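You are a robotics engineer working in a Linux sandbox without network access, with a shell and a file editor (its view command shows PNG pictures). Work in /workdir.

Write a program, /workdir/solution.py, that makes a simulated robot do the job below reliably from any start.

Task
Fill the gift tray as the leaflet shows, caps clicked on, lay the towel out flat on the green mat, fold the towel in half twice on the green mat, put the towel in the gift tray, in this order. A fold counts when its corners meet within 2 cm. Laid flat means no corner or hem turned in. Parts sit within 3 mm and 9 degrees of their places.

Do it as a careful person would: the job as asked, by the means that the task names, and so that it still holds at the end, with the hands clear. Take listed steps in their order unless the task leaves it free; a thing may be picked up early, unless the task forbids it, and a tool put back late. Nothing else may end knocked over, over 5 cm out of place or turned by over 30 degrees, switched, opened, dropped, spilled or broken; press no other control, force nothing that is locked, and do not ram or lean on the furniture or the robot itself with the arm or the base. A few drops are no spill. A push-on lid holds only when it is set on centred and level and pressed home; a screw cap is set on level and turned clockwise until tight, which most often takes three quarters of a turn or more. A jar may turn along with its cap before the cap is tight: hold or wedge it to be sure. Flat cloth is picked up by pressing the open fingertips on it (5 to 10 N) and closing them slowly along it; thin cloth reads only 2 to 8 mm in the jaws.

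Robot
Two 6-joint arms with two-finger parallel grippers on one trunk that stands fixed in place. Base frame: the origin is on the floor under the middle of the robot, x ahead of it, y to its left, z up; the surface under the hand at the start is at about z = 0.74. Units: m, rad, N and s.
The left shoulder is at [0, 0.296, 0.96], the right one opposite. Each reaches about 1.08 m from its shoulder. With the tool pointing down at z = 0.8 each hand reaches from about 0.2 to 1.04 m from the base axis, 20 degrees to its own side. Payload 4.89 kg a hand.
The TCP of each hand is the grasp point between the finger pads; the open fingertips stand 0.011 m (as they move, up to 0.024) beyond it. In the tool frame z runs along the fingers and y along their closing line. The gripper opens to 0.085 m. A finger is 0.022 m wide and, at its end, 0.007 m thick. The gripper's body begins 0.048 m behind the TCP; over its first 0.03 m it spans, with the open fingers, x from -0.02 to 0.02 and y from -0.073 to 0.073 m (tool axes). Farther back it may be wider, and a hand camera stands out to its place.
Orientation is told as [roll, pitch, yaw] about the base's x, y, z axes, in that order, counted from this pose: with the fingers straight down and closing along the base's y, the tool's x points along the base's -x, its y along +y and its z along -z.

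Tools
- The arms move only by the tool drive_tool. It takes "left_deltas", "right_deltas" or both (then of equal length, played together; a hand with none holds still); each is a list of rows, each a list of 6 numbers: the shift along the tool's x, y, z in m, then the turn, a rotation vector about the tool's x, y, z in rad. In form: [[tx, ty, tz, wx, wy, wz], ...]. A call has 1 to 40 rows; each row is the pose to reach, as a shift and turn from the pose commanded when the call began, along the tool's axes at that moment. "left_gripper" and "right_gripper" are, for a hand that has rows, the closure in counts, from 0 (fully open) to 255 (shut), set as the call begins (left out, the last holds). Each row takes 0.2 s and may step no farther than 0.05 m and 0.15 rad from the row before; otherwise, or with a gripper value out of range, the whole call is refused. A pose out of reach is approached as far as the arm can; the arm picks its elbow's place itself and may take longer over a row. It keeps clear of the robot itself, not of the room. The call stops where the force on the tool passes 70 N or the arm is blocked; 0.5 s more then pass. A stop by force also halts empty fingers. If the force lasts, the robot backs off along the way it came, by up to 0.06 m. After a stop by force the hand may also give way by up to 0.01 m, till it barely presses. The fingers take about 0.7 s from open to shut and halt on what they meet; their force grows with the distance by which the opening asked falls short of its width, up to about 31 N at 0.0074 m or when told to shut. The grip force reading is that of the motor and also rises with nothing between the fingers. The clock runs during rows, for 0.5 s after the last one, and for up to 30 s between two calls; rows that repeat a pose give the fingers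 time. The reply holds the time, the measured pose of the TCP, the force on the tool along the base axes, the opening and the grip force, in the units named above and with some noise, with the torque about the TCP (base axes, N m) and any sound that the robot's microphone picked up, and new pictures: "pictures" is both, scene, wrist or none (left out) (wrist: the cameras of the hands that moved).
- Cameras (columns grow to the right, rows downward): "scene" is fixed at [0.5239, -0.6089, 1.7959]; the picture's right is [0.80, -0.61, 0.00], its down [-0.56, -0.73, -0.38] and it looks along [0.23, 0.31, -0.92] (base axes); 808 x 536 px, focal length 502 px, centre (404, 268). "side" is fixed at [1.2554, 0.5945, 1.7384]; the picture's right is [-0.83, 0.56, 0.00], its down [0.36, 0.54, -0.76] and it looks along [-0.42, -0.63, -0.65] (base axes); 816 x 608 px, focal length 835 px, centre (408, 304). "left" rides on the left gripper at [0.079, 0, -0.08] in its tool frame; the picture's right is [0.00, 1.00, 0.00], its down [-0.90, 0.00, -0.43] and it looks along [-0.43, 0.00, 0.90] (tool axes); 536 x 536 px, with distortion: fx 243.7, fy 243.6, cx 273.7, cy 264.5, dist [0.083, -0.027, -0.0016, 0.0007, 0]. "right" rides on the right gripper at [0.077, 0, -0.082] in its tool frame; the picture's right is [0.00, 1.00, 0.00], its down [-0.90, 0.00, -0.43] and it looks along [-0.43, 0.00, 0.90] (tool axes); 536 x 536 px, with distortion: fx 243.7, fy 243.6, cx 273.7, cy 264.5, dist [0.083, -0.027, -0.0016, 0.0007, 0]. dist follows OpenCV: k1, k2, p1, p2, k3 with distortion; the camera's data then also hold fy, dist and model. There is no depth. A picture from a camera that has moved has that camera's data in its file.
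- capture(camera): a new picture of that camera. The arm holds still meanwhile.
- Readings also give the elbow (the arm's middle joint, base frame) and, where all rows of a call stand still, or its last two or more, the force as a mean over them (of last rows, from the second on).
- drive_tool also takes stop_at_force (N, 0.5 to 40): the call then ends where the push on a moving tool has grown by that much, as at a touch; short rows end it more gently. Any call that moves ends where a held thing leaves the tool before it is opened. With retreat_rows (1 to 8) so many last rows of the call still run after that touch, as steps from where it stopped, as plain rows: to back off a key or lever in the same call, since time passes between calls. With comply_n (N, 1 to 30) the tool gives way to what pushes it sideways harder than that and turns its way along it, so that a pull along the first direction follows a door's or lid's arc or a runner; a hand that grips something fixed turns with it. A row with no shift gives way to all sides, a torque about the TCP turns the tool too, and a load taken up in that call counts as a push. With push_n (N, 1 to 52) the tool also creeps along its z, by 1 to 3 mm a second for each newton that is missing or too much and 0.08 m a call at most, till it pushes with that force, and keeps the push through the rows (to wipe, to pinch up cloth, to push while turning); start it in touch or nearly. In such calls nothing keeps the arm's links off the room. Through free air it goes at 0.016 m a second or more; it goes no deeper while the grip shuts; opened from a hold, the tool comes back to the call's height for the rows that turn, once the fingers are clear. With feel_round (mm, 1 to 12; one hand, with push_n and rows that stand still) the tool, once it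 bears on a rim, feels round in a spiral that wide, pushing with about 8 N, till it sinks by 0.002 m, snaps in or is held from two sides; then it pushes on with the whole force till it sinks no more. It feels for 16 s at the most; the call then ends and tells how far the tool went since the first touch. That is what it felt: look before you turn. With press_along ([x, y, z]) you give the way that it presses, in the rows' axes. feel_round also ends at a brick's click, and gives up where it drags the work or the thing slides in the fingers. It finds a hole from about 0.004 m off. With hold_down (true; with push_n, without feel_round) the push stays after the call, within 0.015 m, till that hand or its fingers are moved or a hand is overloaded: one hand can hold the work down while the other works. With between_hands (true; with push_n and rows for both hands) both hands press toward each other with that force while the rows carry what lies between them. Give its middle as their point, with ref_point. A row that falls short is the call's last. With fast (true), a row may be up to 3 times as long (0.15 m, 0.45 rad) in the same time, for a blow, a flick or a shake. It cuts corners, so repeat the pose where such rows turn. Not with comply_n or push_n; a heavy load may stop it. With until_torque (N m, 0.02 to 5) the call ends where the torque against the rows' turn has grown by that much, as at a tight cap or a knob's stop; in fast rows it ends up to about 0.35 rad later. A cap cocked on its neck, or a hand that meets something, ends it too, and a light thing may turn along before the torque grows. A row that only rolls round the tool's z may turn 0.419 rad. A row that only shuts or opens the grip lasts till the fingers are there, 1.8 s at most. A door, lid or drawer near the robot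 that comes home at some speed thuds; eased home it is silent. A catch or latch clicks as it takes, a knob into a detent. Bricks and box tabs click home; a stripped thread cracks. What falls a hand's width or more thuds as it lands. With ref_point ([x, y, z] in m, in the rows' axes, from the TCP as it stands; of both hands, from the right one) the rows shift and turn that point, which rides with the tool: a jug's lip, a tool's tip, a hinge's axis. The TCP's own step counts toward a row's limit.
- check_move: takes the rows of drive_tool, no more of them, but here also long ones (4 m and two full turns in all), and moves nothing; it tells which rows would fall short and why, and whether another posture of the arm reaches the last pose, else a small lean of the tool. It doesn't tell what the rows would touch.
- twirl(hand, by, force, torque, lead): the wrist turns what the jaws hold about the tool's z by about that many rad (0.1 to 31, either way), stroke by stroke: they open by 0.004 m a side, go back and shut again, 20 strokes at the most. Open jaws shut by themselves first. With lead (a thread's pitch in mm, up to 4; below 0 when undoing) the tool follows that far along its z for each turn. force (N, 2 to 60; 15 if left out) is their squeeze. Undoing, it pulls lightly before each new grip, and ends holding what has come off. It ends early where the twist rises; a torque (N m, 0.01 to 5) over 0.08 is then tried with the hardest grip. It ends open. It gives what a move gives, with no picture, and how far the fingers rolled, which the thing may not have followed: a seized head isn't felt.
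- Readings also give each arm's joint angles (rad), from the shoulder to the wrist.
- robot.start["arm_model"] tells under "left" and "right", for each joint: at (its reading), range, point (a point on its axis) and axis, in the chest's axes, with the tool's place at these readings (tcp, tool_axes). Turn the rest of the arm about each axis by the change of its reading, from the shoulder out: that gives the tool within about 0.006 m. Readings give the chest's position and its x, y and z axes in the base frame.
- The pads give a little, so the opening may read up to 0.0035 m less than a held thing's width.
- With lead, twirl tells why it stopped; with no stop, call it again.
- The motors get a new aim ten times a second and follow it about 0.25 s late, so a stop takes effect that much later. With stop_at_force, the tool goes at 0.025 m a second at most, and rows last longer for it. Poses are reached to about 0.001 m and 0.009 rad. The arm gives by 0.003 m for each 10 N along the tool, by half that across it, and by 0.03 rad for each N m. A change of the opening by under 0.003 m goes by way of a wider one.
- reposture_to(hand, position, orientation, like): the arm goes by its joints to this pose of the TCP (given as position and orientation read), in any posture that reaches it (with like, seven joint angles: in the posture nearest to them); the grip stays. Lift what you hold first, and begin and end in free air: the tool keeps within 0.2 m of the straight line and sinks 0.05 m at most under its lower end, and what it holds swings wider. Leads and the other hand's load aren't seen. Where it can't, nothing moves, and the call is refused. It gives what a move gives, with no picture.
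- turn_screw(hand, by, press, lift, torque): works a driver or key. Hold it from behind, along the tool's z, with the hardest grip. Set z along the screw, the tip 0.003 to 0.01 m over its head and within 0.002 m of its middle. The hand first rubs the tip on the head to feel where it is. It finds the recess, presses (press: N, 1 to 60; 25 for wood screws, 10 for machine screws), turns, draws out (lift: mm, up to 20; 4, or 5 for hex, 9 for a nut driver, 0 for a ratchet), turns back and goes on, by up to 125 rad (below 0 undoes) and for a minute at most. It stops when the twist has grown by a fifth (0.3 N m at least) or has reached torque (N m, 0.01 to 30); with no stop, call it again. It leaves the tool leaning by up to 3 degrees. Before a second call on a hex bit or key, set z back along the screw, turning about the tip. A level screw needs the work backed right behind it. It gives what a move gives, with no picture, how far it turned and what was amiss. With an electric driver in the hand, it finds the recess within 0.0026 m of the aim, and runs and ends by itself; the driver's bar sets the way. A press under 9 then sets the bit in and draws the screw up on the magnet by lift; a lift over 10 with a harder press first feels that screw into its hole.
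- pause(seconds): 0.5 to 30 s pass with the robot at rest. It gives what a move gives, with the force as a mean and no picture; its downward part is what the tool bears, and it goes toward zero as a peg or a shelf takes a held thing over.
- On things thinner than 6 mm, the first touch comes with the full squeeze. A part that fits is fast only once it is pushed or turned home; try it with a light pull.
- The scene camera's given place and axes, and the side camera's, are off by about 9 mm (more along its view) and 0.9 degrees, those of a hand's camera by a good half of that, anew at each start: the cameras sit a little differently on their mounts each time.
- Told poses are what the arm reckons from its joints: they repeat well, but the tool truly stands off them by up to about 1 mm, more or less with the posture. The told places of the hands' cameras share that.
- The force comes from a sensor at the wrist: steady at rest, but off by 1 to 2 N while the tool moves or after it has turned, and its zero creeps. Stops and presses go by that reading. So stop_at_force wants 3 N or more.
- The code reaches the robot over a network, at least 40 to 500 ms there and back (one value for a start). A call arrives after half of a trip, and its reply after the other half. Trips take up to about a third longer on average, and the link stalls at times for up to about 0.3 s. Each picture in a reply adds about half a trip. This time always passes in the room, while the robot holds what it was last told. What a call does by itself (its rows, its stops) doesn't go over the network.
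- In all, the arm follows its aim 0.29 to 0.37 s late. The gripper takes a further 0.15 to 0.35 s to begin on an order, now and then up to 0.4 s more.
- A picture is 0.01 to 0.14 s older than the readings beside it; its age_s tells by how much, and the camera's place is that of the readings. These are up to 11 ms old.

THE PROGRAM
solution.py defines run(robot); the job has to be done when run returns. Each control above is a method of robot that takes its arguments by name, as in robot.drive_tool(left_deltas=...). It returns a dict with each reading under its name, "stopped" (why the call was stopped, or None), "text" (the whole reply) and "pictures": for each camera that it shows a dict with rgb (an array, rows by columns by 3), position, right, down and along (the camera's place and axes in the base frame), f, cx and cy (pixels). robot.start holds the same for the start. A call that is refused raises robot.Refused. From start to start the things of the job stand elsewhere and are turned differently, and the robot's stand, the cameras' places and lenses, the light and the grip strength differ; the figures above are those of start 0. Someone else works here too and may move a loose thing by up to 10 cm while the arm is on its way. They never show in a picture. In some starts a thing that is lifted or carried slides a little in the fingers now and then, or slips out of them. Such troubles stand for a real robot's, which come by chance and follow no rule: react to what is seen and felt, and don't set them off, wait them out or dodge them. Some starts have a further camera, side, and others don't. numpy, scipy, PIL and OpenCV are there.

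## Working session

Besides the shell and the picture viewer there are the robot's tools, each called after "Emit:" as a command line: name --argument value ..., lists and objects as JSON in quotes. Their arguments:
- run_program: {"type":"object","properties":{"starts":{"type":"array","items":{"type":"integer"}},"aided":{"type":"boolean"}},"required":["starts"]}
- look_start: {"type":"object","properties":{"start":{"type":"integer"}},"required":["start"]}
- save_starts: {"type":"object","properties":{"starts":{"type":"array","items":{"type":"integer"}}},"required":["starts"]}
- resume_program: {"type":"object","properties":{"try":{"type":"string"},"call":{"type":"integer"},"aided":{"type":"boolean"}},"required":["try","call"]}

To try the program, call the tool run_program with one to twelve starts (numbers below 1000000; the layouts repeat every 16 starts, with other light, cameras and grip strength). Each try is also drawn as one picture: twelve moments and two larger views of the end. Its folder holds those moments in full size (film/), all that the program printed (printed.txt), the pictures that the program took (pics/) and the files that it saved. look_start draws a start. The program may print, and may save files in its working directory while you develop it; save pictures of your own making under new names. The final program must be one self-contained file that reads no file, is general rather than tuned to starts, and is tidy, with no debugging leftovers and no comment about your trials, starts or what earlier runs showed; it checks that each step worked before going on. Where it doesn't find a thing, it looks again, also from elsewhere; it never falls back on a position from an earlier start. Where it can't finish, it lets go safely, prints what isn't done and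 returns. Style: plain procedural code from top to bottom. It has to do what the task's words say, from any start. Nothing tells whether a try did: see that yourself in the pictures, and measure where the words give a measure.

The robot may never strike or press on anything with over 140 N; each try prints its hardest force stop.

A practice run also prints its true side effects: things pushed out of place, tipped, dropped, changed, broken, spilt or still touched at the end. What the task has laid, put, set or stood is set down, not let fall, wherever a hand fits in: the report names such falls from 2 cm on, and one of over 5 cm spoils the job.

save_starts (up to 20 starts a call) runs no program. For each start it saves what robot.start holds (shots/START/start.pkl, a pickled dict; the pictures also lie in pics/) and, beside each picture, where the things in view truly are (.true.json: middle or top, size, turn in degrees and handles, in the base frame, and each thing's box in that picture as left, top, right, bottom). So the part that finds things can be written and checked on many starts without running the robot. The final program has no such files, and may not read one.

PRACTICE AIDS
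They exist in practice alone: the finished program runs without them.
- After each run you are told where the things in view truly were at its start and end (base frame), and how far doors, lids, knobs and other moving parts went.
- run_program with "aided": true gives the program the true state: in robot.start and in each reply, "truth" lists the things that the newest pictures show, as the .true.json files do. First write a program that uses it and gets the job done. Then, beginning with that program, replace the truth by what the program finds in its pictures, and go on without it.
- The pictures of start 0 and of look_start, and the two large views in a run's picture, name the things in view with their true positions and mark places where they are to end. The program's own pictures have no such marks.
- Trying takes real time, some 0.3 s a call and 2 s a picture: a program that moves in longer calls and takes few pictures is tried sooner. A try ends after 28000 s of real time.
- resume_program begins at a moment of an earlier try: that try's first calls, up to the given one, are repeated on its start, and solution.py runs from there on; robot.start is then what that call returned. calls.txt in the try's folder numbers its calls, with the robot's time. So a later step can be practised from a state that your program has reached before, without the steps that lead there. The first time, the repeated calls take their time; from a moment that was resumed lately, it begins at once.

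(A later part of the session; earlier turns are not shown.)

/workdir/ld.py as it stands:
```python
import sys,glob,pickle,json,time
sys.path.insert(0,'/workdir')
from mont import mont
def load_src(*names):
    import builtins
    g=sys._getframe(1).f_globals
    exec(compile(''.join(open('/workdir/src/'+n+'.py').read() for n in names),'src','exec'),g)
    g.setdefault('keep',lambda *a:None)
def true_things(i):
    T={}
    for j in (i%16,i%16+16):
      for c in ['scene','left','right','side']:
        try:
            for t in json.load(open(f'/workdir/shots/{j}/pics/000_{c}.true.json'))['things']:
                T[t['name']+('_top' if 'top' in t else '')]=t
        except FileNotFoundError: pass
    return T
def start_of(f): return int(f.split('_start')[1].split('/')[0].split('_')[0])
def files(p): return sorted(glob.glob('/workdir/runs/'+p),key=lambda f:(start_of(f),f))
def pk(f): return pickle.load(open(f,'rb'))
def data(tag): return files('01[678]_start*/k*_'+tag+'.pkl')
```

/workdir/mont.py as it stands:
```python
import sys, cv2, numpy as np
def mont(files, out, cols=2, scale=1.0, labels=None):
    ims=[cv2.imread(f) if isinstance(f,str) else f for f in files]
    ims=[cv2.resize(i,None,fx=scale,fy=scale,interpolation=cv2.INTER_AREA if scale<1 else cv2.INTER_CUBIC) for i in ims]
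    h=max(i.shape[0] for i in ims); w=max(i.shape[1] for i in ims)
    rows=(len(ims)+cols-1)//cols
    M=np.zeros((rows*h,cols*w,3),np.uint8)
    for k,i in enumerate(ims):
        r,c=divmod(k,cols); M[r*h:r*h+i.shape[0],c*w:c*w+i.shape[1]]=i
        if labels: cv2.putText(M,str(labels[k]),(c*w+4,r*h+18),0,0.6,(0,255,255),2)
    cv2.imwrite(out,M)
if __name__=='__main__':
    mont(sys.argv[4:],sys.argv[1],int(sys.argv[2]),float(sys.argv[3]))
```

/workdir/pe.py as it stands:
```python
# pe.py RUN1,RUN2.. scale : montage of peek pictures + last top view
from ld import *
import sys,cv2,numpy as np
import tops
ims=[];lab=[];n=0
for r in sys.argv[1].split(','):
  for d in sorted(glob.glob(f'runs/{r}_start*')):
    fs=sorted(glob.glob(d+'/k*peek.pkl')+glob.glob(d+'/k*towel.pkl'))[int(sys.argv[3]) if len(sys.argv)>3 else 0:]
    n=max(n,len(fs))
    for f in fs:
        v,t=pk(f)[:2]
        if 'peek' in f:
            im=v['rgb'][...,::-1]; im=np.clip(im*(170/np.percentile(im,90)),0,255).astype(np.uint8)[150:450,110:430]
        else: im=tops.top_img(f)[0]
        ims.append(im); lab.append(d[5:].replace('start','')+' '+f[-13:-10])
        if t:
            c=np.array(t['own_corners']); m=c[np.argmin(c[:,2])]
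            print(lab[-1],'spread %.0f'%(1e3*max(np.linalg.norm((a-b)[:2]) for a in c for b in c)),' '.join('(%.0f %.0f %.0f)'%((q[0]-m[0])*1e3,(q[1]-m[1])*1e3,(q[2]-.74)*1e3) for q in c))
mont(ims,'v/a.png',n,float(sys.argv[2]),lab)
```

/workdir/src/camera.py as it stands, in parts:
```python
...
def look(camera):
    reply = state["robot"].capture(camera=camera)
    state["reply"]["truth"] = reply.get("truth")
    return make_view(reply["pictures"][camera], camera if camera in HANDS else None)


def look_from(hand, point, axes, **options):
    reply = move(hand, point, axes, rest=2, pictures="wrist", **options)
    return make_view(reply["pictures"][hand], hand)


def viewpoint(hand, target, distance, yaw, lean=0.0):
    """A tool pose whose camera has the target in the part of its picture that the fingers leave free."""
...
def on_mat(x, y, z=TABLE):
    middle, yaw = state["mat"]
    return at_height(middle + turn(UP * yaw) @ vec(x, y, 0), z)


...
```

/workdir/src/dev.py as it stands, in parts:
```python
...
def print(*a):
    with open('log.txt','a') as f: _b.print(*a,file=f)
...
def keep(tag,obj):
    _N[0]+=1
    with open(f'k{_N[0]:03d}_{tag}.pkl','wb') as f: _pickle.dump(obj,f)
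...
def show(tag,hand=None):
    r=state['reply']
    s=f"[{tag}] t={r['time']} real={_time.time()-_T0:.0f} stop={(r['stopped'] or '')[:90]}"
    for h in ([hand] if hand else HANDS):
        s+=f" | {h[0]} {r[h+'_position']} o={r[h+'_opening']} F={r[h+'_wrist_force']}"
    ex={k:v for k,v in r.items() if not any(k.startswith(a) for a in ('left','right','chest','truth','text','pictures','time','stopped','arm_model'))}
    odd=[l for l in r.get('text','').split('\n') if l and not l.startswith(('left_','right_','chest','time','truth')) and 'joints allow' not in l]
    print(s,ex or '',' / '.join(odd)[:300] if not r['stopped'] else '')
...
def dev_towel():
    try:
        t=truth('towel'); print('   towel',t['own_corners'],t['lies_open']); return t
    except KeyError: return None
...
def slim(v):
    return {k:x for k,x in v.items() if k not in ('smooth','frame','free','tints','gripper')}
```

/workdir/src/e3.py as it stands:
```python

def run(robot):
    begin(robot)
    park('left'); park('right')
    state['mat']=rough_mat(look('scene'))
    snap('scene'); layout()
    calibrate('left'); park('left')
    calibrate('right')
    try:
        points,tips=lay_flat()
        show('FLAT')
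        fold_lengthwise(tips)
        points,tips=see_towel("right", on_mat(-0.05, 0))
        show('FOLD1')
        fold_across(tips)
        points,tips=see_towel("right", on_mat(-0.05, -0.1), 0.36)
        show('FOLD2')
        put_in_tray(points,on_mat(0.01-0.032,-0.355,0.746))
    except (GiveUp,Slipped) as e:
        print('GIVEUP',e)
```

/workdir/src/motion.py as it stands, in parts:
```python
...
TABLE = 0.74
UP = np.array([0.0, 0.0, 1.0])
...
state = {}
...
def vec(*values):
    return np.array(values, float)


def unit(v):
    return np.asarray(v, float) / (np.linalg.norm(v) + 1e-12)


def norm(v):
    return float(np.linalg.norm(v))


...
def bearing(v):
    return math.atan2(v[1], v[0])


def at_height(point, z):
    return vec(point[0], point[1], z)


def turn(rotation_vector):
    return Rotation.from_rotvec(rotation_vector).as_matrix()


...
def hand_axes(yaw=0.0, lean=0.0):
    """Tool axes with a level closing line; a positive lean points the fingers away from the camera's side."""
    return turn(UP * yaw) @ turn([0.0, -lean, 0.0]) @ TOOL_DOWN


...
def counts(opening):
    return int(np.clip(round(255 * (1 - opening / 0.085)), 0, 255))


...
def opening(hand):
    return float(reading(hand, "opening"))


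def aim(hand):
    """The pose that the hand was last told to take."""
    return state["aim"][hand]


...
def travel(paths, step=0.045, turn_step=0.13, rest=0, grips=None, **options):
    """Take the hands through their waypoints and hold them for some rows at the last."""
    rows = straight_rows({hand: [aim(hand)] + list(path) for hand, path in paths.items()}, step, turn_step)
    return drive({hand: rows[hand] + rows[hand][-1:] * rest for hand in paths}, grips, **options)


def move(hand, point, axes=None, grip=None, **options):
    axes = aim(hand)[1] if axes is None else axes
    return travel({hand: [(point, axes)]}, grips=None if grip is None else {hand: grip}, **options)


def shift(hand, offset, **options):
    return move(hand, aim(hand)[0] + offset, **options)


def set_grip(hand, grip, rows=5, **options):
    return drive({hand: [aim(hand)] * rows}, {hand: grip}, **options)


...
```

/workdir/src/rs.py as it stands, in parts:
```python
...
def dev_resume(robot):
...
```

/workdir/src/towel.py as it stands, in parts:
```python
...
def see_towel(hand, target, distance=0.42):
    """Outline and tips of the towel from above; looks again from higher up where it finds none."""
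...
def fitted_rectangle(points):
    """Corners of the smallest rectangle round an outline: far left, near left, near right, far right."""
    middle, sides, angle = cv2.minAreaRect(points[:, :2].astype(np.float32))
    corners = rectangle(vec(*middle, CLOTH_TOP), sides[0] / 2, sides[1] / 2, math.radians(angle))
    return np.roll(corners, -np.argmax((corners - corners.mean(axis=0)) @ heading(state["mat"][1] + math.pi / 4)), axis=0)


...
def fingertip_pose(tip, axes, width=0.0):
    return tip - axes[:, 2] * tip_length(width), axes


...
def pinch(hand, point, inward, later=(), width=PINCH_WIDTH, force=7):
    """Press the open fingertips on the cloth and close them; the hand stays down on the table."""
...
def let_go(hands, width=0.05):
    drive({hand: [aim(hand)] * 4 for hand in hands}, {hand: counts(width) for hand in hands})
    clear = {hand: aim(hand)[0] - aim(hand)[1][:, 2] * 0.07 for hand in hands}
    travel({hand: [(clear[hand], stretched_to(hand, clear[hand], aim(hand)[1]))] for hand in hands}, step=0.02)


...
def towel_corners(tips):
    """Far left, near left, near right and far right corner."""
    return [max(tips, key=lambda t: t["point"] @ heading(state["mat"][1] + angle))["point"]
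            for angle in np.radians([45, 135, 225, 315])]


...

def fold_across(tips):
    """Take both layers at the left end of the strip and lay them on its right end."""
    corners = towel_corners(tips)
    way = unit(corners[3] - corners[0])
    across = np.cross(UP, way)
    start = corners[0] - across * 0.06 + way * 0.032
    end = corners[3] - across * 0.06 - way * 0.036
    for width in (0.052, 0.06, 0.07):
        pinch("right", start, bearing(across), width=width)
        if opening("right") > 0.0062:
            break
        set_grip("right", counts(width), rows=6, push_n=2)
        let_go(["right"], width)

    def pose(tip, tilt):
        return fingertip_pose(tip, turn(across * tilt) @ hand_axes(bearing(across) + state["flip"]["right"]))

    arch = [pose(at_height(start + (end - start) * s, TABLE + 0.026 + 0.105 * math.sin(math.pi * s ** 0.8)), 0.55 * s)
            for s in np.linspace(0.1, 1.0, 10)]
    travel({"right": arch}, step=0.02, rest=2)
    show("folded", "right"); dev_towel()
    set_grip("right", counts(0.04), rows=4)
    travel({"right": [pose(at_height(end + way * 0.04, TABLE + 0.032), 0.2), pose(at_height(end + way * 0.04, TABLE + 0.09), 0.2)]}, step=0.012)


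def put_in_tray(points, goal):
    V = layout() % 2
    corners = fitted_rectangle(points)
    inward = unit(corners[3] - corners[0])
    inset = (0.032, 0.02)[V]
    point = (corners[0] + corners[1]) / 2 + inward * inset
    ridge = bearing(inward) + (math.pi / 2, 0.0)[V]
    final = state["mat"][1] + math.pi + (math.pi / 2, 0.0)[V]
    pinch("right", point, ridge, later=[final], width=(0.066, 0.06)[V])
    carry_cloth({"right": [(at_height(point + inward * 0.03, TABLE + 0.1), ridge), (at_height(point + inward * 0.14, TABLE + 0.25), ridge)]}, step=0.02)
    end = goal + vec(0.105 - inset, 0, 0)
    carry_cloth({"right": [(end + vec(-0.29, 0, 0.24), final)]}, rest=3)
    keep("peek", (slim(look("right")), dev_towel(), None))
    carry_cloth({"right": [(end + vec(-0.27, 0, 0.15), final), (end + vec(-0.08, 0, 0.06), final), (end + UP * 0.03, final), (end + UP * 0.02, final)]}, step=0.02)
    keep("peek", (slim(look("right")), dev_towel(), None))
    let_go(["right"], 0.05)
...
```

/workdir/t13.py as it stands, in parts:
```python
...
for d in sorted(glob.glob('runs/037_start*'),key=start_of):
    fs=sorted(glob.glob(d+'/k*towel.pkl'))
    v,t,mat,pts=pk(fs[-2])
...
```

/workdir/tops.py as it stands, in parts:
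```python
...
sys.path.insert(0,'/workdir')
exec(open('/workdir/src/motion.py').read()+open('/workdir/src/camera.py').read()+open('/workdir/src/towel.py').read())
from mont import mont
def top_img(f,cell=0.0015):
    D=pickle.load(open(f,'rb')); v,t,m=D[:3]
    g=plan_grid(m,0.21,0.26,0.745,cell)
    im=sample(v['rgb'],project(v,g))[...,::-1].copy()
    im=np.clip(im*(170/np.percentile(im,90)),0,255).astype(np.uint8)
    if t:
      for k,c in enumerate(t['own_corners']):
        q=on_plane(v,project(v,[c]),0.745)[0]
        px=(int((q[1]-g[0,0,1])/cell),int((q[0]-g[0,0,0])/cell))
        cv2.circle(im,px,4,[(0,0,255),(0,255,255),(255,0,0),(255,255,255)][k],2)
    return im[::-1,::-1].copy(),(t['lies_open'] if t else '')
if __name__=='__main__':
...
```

View /workdir/v/a.png

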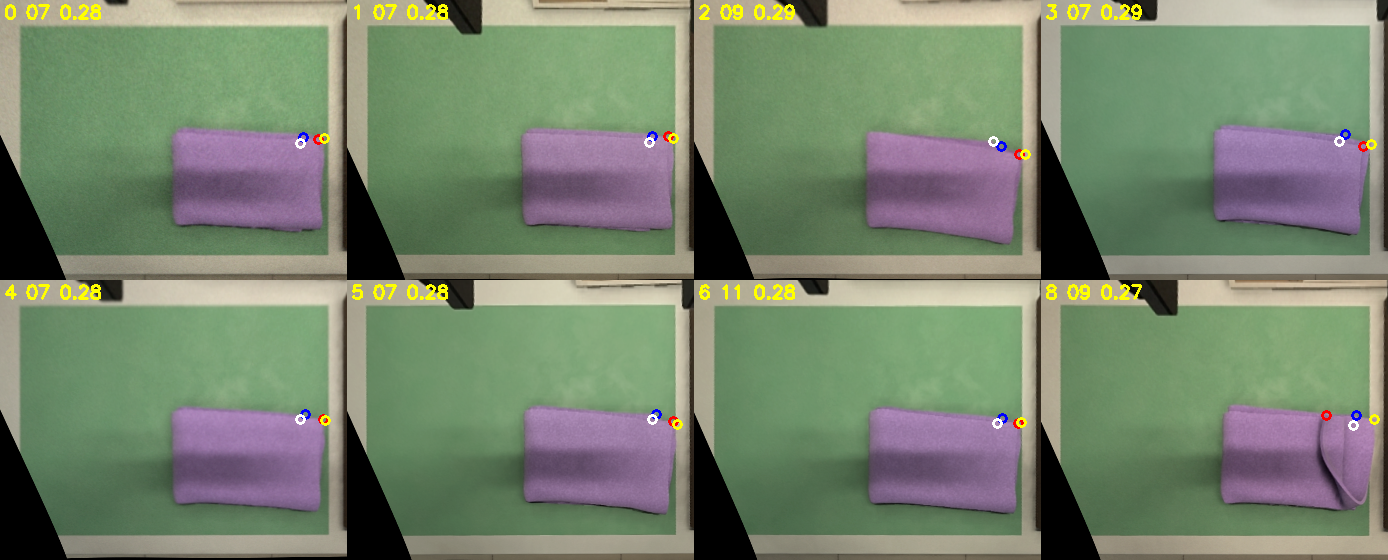

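```bash
cd /workdir && python - <<'EOF'
s=open('src/towel.py').read()
i=s.index('def fold_across')
s=s[:i]+'''def fold_across(tips):
    """Take both layers at the left end of the strip, lay them on its right end and stroke the pinch out."""
    corners = towel_corners(tips)
    way = unit(corners[3] - corners[0])
    across = np.cross(UP, way)
    start = corners[0] - across * 0.06 + way * 0.032
    end = corners[3] - across * 0.06 - way * 0.062
    for width in (0.052, 0.06, 0.07):
        pinch("right", start, bearing(across), width=width)
        if opening("right") > 0.0062:
            break
        set_grip("right", counts(width), rows=6, push_n=2)
        let_go(["right"], width)

    def pose(tip, z, tilt):
        return fingertip_pose(at_height(tip, TABLE + z), turn(across * tilt) @ hand_axes(bearing(across) + state["flip"]["right"]))

    travel({"right": [pose(start + (end - start) * s, 0.034 + 0.1 * math.sin(math.pi * s ** 0.8), 0.55 * s)
                      for s in np.linspace(0.1, 1.0, 10)]}, step=0.02, rest=2)
    move("right", *pose(end, 0.014, 0.55), step=0.004, stop_at_force=3)
    show("folded", "right"); dev_towel()
    set_grip("right", counts(0.035), rows=4)
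    keep("peek", (slim(look("right")), dev_towel(), None))
    travel({"right": [pose(end + way * 0.025, 0.023, 0.0), pose(end + way * 0.07, 0.02, 0.0)]}, step=0.01)
    show("swept", "right")
    keep("peek", (slim(look("right")), dev_towel(), None))
    shift("right", UP * 0.07, step=0.02)


TABLE_EDGE = -0.204
OVERHANG = 0.032


def turn_to_table_edge(points):
    """Press on the folded towel and turn it so that its open end stands out over the table's near edge."""
    corners = fitted_rectangle(points)
    way = unit(corners[3] - corners[0])
    start, yaw = corners.mean(axis=0), bearing(way) + math.pi / 2
    length = norm(corners[3] - corners[0])
    for z, options in ((0.08, {"grip": 0}), (0.035, {}), (0.0, {"step": 0.004, "stop_at_force": 5})):
        move("right", *fingertip_pose(at_height(start, TABLE + z), hand_axes(yaw), 0.085), **options)
    show("pressing", "right")
    z = aim("right")[0][2]
    turned = hand_axes(state["mat"][1] - math.pi / 2)
    travel({"right": [(on_mat(-0.06, -0.09, z), turned), (on_mat(TABLE_EDGE - OVERHANG + length / 2, -0.09, z), turned)]},
           step=0.008, turn_step=0.08, push_n=6, rest=2)
    show("turned", "right")
    shift("right", UP * 0.06, step=0.02)


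def flat_grip(tip, lean):
    """The pose of a hand whose fingers lie above and below the cloth; lean is counted from the plumb line."""
    return fingertip_pose(tip, turn(UP * state["mat"][1]) @ turn([0.0, -lean, 0.0]) @ hand_axes(-math.pi / 2))


def put_in_tray(points, goal):
    corners = fitted_rectangle(points)
    y = (corners[2] + corners[1])[1] / 2 - state["mat"][0][1] - 0.012
    lean = 1.35
    tip = on_mat(TABLE_EDGE - 0.005, y, TABLE + 0.006)
    back = -flat_grip(tip, lean)[1][:, 2]
    travel({"right": [flat_grip(tip + back * 0.05 + UP * 0.16, lean), flat_grip(tip + back * 0.05, lean)]}, grips={"right": counts(0.05)}, rest=2)
    show("before", "right")
    keep("peek", (slim(look("right")), dev_towel(), None))
    move("right", *flat_grip(tip, lean), step=0.006, stop_at_force=4)
    set_grip("right", 255, rows=5)
    show("gripped", "right")
    keep("peek", (slim(look("right")), dev_towel(), None))
    travel({"right": [flat_grip(tip + vec(0.01, 0, 0.04), 1.1), flat_grip(tip + vec(0.08, 0, 0.14), 0.55), flat_grip(tip + vec(0.16, 0, 0.26), 0.0)]}, step=0.02)
    show("lifted", "right"); dev_towel()
    spine = goal + vec(0.112, 0, 0)
    travel({"right": [flat_grip(spine + vec(-0.02, -0.012, 0.25), 0.0)]}, step=0.02, rest=5)
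    keep("peek", (slim(look("right")), dev_towel(), None))
    travel({"right": [flat_grip(spine + vec(x, -0.012, z), lean) for x, z, lean in
                      ((-0.02, 0.185, 0.0), (-0.05, 0.145, 0.2), (-0.13, 0.07, 0.45), (-0.178, 0.022, 0.5))]}, step=0.012, rest=2)
    show("laid", "right")
    keep("peek", (slim(look("right")), dev_towel(), None))
    set_grip("right", counts(0.03), rows=4)
    travel({"right": [flat_grip(spine + vec(x, -0.012, z), 0.5) for x, z in ((-0.205, 0.045), (-0.22, 0.1))]}, step=0.012)
    show("left", "right")
    view = look_from("right", *viewpoint("right", goal, 0.36, 0.0), grip=0)
    keep("towel", (view, dev_towel(), goal, None))
'''
open('src/towel.py','w').write(s)
open('src/e9.py','w').write('''
def run(robot):
    dev_resume(robot)
    points, tips = see_towel("right", on_mat(-0.05, 0))
    fold_across(tips)
    points, tips = see_towel("right", on_mat(-0.05, -0.1), 0.36)
    show("FOLD2")
    turn_to_table_edge(points)
    points, tips = see_towel("right", on_mat(-0.12, -0.1), 0.33)
    show("EDGE")
    put_in_tray(points, on_mat(0.01-0.032,-0.355,0.746))
''')
EOF
./build.sh motion.py camera.py shapes.py towel.py dev.py rs.py e9.py; cat build.sh
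```

```text
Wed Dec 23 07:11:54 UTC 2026
#!/bin/sh
cd /workdir/src; cat "$@" > ../solution.py; python3 -m py_compile ../solution.py; date
cd /workdir; python lint.py
```

Emit:
resume_program --try "013_start9" --call 85 --aided true

```text
start 9: the program ran to its end; ended at 348 s after 32 calls; force stops 0; side effects: none; picture: runs/038_start9/film.png
truly, at the start (base frame, m): cork insert middle [0.856, -0.736, 0.762], turned -150.0 degrees; mist bottle middle [0.671, -0.598, 0.791], turned -3.0 degrees; balm tin middle [0.617, -0.568, 0.767], turned 59.0 degrees; gift case middle [0.987, -0.568, 0.749], turned 160.0 degrees; gift card middle [0.637, -0.635, 0.777], turned -180.0 degrees; mist cap middle [0.59, -0.638, 0.753], turned -82.0 degrees; balm lid middle [0.702, -0.754, 0.746], turned 153.0 degrees; towel middle [0.815, -0.017, 0.76], its own corners [[0.709, -0.053, 0.757], [0.699, 0.033, 0.743], [0.747, 0.031, 0.752], [0.891, -0.101, 0.746]], 26% lying open; green mat top [0.775, -0.04, 0.74], turned 90.0 degrees; gift tray top [0.753, -0.395, 0.746], turned -90.0 degrees; gift board middle [0.785, -0.6, 0.75], turned -180.0 degrees
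truly, at the end (base frame, m): cork insert middle [0.856, -0.736, 0.762], turned -150.0 degrees; mist bottle middle [0.671, -0.598, 0.791], turned -3.0 degrees; balm tin middle [0.617, -0.568, 0.767], turned 59.0 degrees; gift case middle [0.987, -0.568, 0.749], turned 160.0 degrees; gift card middle [0.637, -0.635, 0.777], turned -180.0 degrees; mist cap middle [0.59, -0.638, 0.753], turned -82.0 degrees; balm lid middle [0.702, -0.754, 0.746], turned 153.0 degrees; towel middle [0.761, -0.389, 0.761], its own corners [[0.686, -0.453, 0.77], [0.666, -0.459, 0.761], [0.69, -0.466, 0.753], [0.691, -0.458, 0.749]], 25% lying open; green mat top [0.775, -0.04, 0.74], turned 90.0 degrees; gift tray top [0.753, -0.395, 0.746], turned -90.0 degrees; gift tray middle [0.785, -0.395, 0.752], turned -90.0 degrees; gift board middle [0.785, -0.6, 0.75], turned -180.0 degrees; gift leaflet middle [1.082, -0.249, 0.873], turned -90.0 degrees
```

```bash
cd /workdir; cat runs/038_start9/log.txt | cut -c1-220; python pe.py 038 0.75; python - <<'EOF'
import cv2,numpy as np
im=cv2.imread('v/a.png'); print(im.shape)
h,w=im.shape[:2]; w2=(w+1)//2
a=im[:,:w2]; b=np.zeros_like(a); b[:,:w-w2]=im[:,w2:]
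cv2.imwrite('v/a.png',np.vstack([a,b]))
EOF
```

```text
resume 260.2 260.2 9
   towel [[0.768, 0.169, 0.743], [0.775, 0.17, 0.749], [0.775, -0.246, 0.747], [0.767, -0.248, 0.743]] 0.5
[pinched] t=270.0 real=19 stop= | r [0.7158, 0.1398, 0.7696] o=0.0083 F=[0.6, -0.9, 7.5]  
[folded] t=279.7 real=57 stop=stopped in row 5 (right hand): the force on the tool changed by as much as was asked; the  | r [0.7151, -0.1981, 0.7828] o=0.0077 F=[0.1, 0.3, 1.7]  
   towel [[0.757, -0.164, 0.766], [0.761, -0.166, 0.788], [0.781, -0.233, 0.747], [0.772, -0.235, 0.743]] 0.25
   towel [[0.767, -0.171, 0.767], [0.776, -0.186, 0.789], [0.782, -0.232, 0.747], [0.773, -0.234, 0.743]] 0.25
[swept] t=285.5 real=76 stop= | r [0.7151, -0.2547, 0.7836] o=0.0355 F=[-1.2, 0.9, 0.1]  
   towel [[0.765, -0.234, 0.761], [0.771, -0.254, 0.756], [0.782, -0.234, 0.747], [0.773, -0.236, 0.743]] 0.26
   towel [[0.765, -0.234, 0.761], [0.771, -0.254, 0.756], [0.782, -0.234, 0.747], [0.773, -0.236, 0.743]] 0.27
[FOLD2] t=290.1 real=86 stop= | l [0.4208, 0.4198, 1.0583] o=0.0352 F=[0.5, -2.3, 5.8] | r [0.7674, -0.1385, 1.0173] o=0.0851 F=[-1.6, 0.9, -0.4]  
[pressing] t=295.9 real=94 stop=stopped in row 8 (right hand): the force on the tool changed by as much as was asked; the  | r [0.7142, -0.1415, 0.7656] o=0.0858 F=[-0.2, 0.0, 3.7]  
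[turned] t=302.7 real=120 stop= | r [0.6513, -0.1291, 0.7638] o=0.0867 F=[4.0, 3.1, 6.2]  
   towel [[0.565, -0.188, 0.762], [0.546, -0.195, 0.755], [0.567, -0.204, 0.747], [0.565, -0.197, 0.743]] 0.27
[EDGE] t=308.5 real=130 stop= | l [0.4209, 0.4197, 1.0583] o=0.0352 F=[0.5, -2.3, 5.3] | r [0.6999, -0.1398, 0.9849] o=0.0851 F=[-0.6, 0.1, -0.3]  
[before] t=314.1 real=136 stop= | r [0.4928, -0.143, 0.7607] o=0.0506 F=[3.1, -1.2, -0.5]  
   towel [[0.565, -0.188, 0.762], [0.546, -0.195, 0.755], [0.567, -0.204, 0.747], [0.565, -0.197, 0.743]] 0.27
[gripped] t=320.6 real=150 stop= | r [0.5416, -0.1425, 0.751] o=0.009 F=[0.6, 0.3, 4.4]  
   towel [[0.561, -0.186, 0.765], [0.544, -0.193, 0.756], [0.565, -0.204, 0.748], [0.564, -0.197, 0.742]] 0.27
[lifted] t=325.6 real=174 stop= | r [0.7262, -0.1421, 1.0269] o=0.0064 F=[-1.3, 3.4, 0.5]  
   towel [[0.737, -0.188, 1.004], [0.724, -0.195, 1.018], [0.71, -0.2, 0.996], [0.704, -0.193, 0.993]] 0.08
   towel [[0.858, -0.452, 0.994], [0.844, -0.459, 1.007], [0.829, -0.463, 0.985], [0.826, -0.457, 0.983]] 0.06
[laid] t=337.9 real=221 stop= | r [0.6753, -0.4068, 0.7871] o=0.0061 F=[0.2, 2.3, 2.6]  
   towel [[0.686, -0.451, 0.775], [0.668, -0.455, 0.77], [0.69, -0.466, 0.753], [0.691, -0.457, 0.749]] 0.24
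[left] t=343.4 real=236 stop= | r [0.6335, -0.407, 0.8648] o=0.0301 F=[-0.4, 2.3, 0.5]  
   towel [[0.686, -0.453, 0.77], [0.666, -0.459, 0.761], [0.69, -0.466, 0.753], [0.691, -0.458, 0.749]] 0.25
038_9 001 spread 418 (0 0 3) (7 1 9) (7 -415 7) (-1 -417 3)
038_9 k00 spread 63 (-6 63 27) (3 48 49) (9 2 7) (0 0 3)
038_9 k00 spread 23 (-8 2 21) (-2 -18 16) (9 2 7) (0 0 3)
038_9 004 spread 23 (-8 2 21) (-2 -18 16) (9 2 7) (0 0 3)
038_9 005 spread 23 (0 9 22) (-19 2 15) (2 -7 7) (0 0 3)
038_9 k00 spread 23 (0 9 22) (-19 2 15) (2 -7 7) (0 0 3)
038_9 k00 spread 24 (-3 11 25) (-20 4 16) (1 -7 8) (0 0 2)
038_9 k00 spread 32 (32 5 254) (18 -2 267) (3 -6 245) (0 0 243)
038_9 k00 spread 25 (-5 6 35) (-23 2 30) (-1 -9 13) (0 0 9)
038_9 010 spread 25 (-5 5 30) (-25 -1 21) (-1 -8 13) (0 0 9)
(225, 2600, 3)
```

View /workdir/v/a.png

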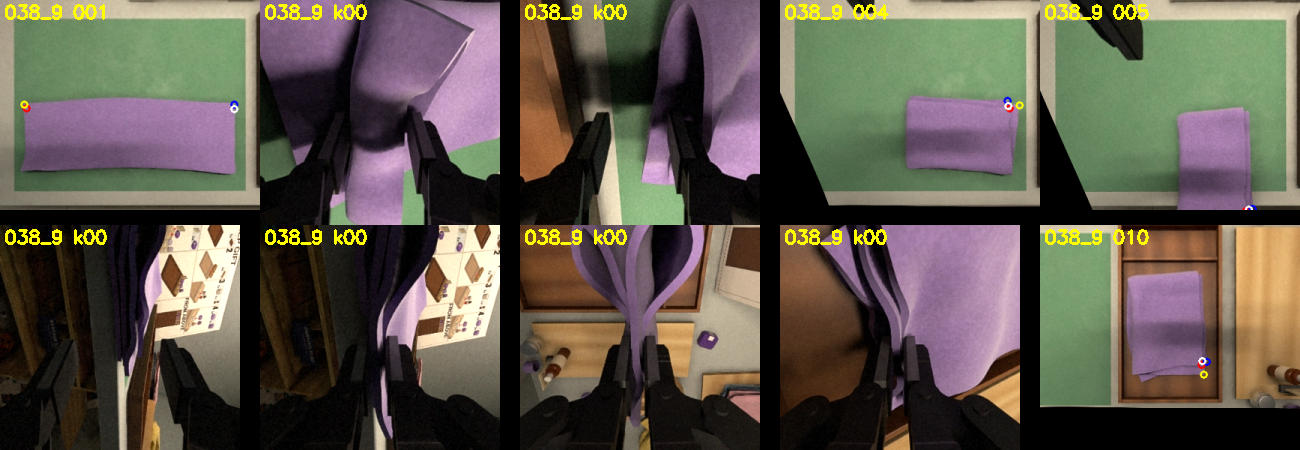

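```bash
cd /workdir; grep -v "towel \[\|carried\|calib" runs/037_start7/log.txt | cut -c1-110 | grep -v "^\[pinched\|^\[slid" | head -60; python tops.py 037 7 0:23 0.62 8
```

```text
   flat? [0.2068 0.2247] [0.0102 0.0437 0.0602 0.0618] 0.273
ATTEMPT 0 open
   trailing [ 0.715 -0.205  0.743] 0.437 1.33 0.75
   mover left [0.67, 0.88]
[taut 0.338] t=157.7 real=543 stop=stopped in row 7 (left hand): the force on the tool changed by as much as w
   flat? [0.2859 0.385 ] [0.0071 0.0059 0.0067 0.0371] 0.887
ATTEMPT 1 again
[taut 0.338] t=224.8 real=814 stop=stopped in row 7 (left hand): the force on the tool changed by as much as w
   flat? [0.286 0.386] [0.0048 0.0095 0.0142 0.0053] 0.919
ATTEMPT 2 open
   trailing [ 0.805 -0.203  0.743] 0.44 1.37 0.55
   mover left [0.71, 0.83]
[taut 0.184] t=343.8 real=1259 stop=stopped in row 3 (right hand): the force on the tool changed by as much as
   flat? [0.1987 0.3132] [0.0505 0.0087 0.0004 0.0765] 0.401
ATTEMPT 3 open
   trailing [ 0.786 -0.173  0.743] 0.408 1.66 0.28
   trailing [ 0.793 -0.226  0.743] 0.461 0.81 1.15
   mover right [0.98, 0.83]
[taut 0.334] t=503.7 real=1963 stop=stopped in row 6 (left hand): the force on the tool changed by as much as 
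   flat? [0.1708 0.456 ] [0.0693 0.0902 0.0955 0.0056] 0.383
ATTEMPT 4 open
   trailing [ 0.752 -0.113  0.743] 0.345 0.88 1.23
   trailing [ 0.78  -0.217  0.743] 0.45 0.99 1.41
   mover left [0.85, 0.91]
[taut 0.346] t=650.4 real=2576 stop=stopped in row 7 (left hand): the force on the tool changed by as much as 
   flat? [0.2768 0.4181] [0.0054 0.0017 0.0138 0.0381] 0.944
ATTEMPT 5 again
[taut 0.356] t=719.7 real=2862 stop=stopped in row 8 (left hand): the force on the tool changed by as much as 
   flat? [0.279  0.4189] [0.0092 0.004  0.0025 0.0098] 1.001
[FLAT] t=759.2 real=2999 stop= | l [0.4192, 0.4213, 1.0556] o=0.0348 F=[0.2, 0.0, -0.4] | r [0.7983, -0.0926, 
[FOLD1] t=801.2 real=3178 stop= | l [0.4203, 0.4186, 1.0588] o=0.0352 F=[0.6, 4.6, -0.1] | r [0.762, -0.0884, 
[folded] t=817.0 real=3263 stop= | r [0.7159, -0.2657, 0.7831] o=0.008 F=[0.3, 2.3, 3.4]  
[FOLD2] t=823.6 real=3290 stop= | l [0.4202, 0.4185, 1.0588] o=0.0352 F=[0.5, 4.2, -0.3] | r [0.767, -0.1899, 
```

View /workdir/v/a.png

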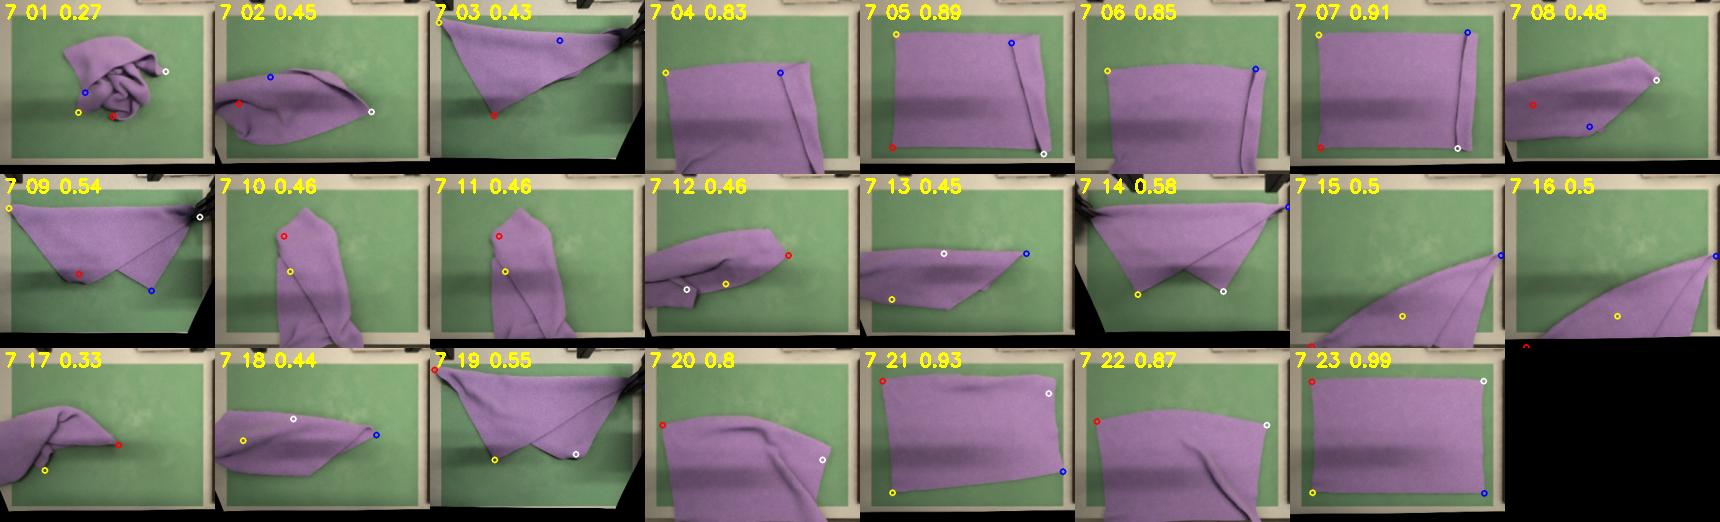

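```bash
cd /workdir && grep -v "towel \[\|carried\|calib" runs/037_start15/log.txt | cut -c1-70 | grep -v "^\[pinched\|^\[slid" | head -60; python tops.py 037 15 0:32 0.62 8; grep -h "taut" runs/037_start*/log.txt | cut -c1-12 | tr '\n' ' '
```

```text
   flat? [0.2049 0.2229] [0.0184 0.0354 0.054  0.0529] 0.285
ATTEMPT 0 open
   trailing [ 0.63  -0.161  0.743] 0.406 2.01 0.86
   trailing [ 0.805 -0.17   0.743] 0.406 0.88 1.73
   trailing [ 0.799 -0.209  0.743] 0.443 1.46 0.45
   mover right [0.76, 0.72]
[taut 0.310] t=236.8 real=927 stop=stopped in row 3 (right hand): the 
   flat? [0.1595 0.4418] [0.034  0.1135 0.1033 0.0023] 0.332
ATTEMPT 1 open
   trailing [ 0.781 -0.066  0.743] 0.3 1.53 0.66
   trailing [ 0.867 -0.205  0.743] 0.455 0.71 1.68
   mover left [0.9, 0.97]
[taut 0.343] t=385.8 real=1528 stop=stopped in row 7 (left hand): the 
   flat? [0.2813 0.391 ] [0.0077 0.0019 0.0064 0.048 ] 0.882
ATTEMPT 2 again
[taut 0.330] t=451.2 real=1768 stop=stopped in row 6 (right hand): the
   flat? [0.285 0.373] [0.0073 0.0029 0.0053 0.0259] 0.873
ATTEMPT 3 open
   trailing [ 0.782 -0.214  0.743] 0.446 1.39 0.97
   mover right [0.81, 0.73]
[taut 0.334] t=569.5 real=2291 stop=stopped in row 7 (left hand): the 
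   flat? [0.159  0.4172] [0.0462 0.1011 0.1031 0.0033] 0.313
ATTEMPT 4 open
   trailing [ 0.763 -0.102  0.743] 0.333 1.49 0.98
   trailing [ 0.854 -0.167  0.743] 0.414 1.81 0.79
   trailing [ 0.683 -0.188  0.743] 0.422 1.53 0.18
SLIP no corner was caught
   flat? [0.2191 0.4606] [0.145  0.0092 0.0856 0.0676] 0.568
ATTEMPT 5 open
   trailing [ 0.808 -0.212  0.743] 0.448 0.73 1.32
   mover left [0.92, 0.94]
[taut 0.198] t=810.8 real=3321 stop=stopped in row 4 (right hand): the
   flat? [0.214 0.3  ] [0.0127 0.0014 0.0015 0.0624] 0.454
ATTEMPT 6 open
   trailing [ 0.713 -0.192  0.743] 0.422 1.66 0.28
   trailing [ 0.831 -0.221  0.743] 0.461 1.52 0.15
   mover left [0.72, 0.73]
[taut 0.320] t=951.1 real=3951 stop=stopped in row 5 (right hand): the
GIVEUP the towel does not lie flat
[taut 0.338] [taut 0.337] [taut 0.342] [taut 0.340] [taut 0.310] [taut 0.343] [taut 0.330] [taut 0.334] [taut 0.198] [taut 0.320] [taut 0.337] [taut 0.362] [taut 0.338] [taut 0.341] [taut 0.340] [taut 0.315] [taut 0.338] [taut 0.338] [taut 0.184] [taut 0.334] [taut 0.346] [taut 0.356] [taut 0.340] 
```

View /workdir/v/a.png

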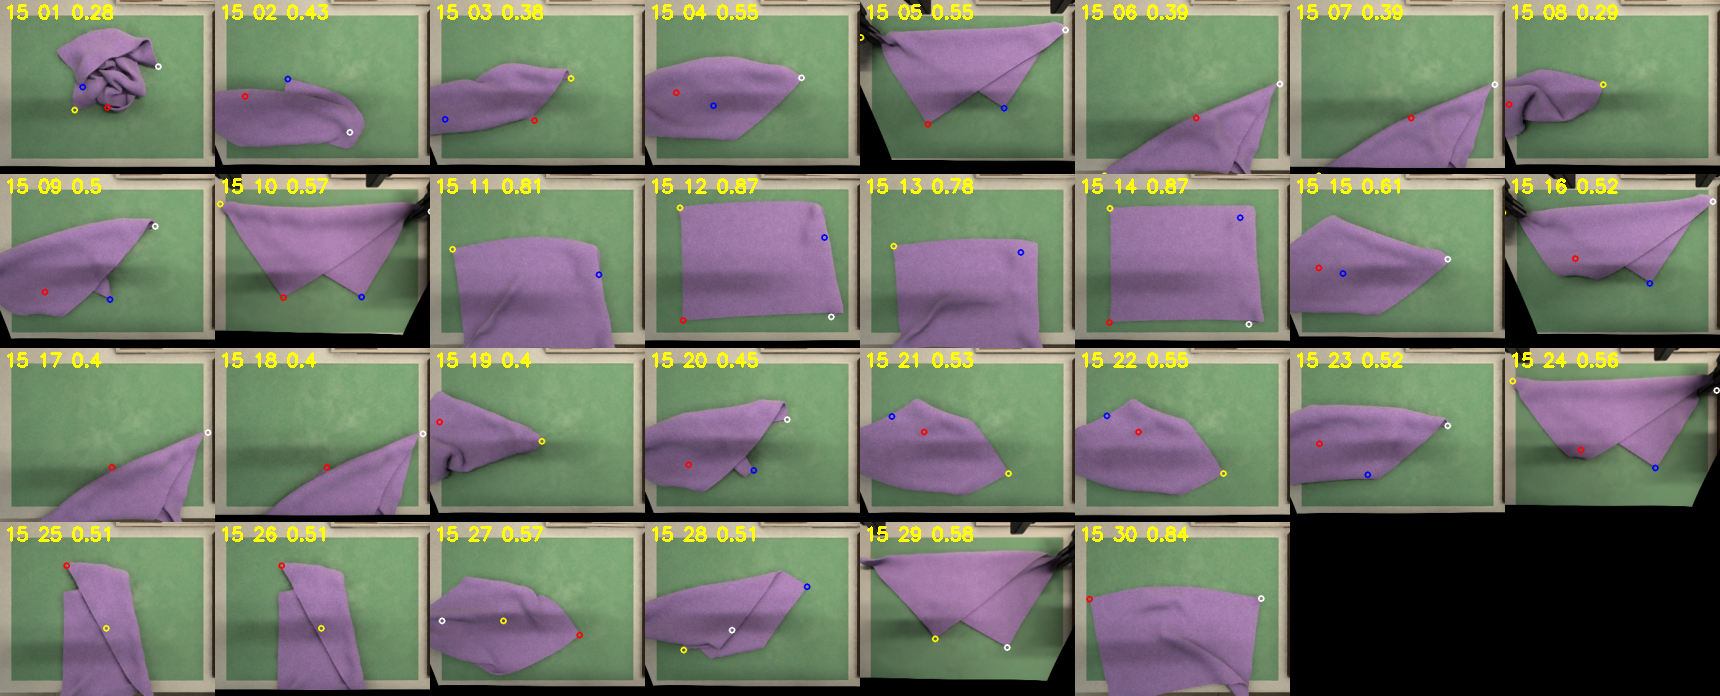

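```bash
cd /workdir && cat > t14.py <<'EOF'
from ld import *
import numpy as np, cv2, tops
ims=[];lab=[];L=[]
for r in ('013','037','012'):
  for d in sorted(glob.glob(f'runs/{r}_start*'),key=start_of):
    fs=sorted(glob.glob(d+'/k*towel.pkl'))
    for i,f in enumerate(fs):
        t=pk(f)[1]
        if not t: continue
        c=np.array(t['own_corners']); m=pk(f)[2]
        far=c[c[:,0]>m[0]+0.07]
        if len(far)>=2 and 0.4<t['lies_open']<0.66 and np.ptp(far[:,1])>0.42 and c[:,2].max()<0.8:
            L.append((fs[i-1],f))
print(len(L))
pickle.dump(L,open('v/W.pk','wb'))
for a,f in L[:40]:
    ims.append(np.hstack([tops.top_img(a)[0][40:240,90:],tops.top_img(f)[0][20:220]])); lab.append(f[5:].replace('start','')[:-10])
mont(ims,'v/a.png',5,0.58,lab)
EOF
python t14.py; grep -H mover runs/013_*/log.txt runs/037_*/log.txt | sed 's/runs.//; s/.log.txt://; s/  */ /g' | tr '\n' ';'
```

```text
37
013_start10 mover left [0.57, 0.8];013_start11 mover left [0.57, 0.79];013_start12 mover right [0.7, 0.69];013_start12 mover left [0.51, 0.87];013_start13 mover left [0.56, 0.8];013_start14 mover right [0.77, 0.75];013_start14 mover left [0.45, 0.87];013_start15 mover left [0.61, 0.86];013_start8 mover left [0.58, 0.82];013_start9 mover left [0.55, 0.82];037_start0 mover left [0.58, 0.79];037_start1 mover left [0.58, 0.81];037_start12 mover left [0.42, 0.89];037_start14 mover left [0.49, 0.85];037_start15 mover right [0.76, 0.72];037_start15 mover left [0.9, 0.97];037_start15 mover right [0.81, 0.73];037_start15 mover left [0.92, 0.94];037_start15 mover left [0.72, 0.73];037_start2 mover left [0.47, 0.83];037_start3 mover left [0.54, 0.78];037_start4 mover right [0.93, 0.86];037_start5 mover left [0.57, 0.8];037_start6 mover left [0.58, 0.81];037_start7 mover left [0.67, 0.88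];037_start7 mover left [0.71, 0.83];037_start7 mover right [0.98, 0.83];037_start7 mover left [0.85, 0.91];037_start8 mover left [0.79, 0.84];
```

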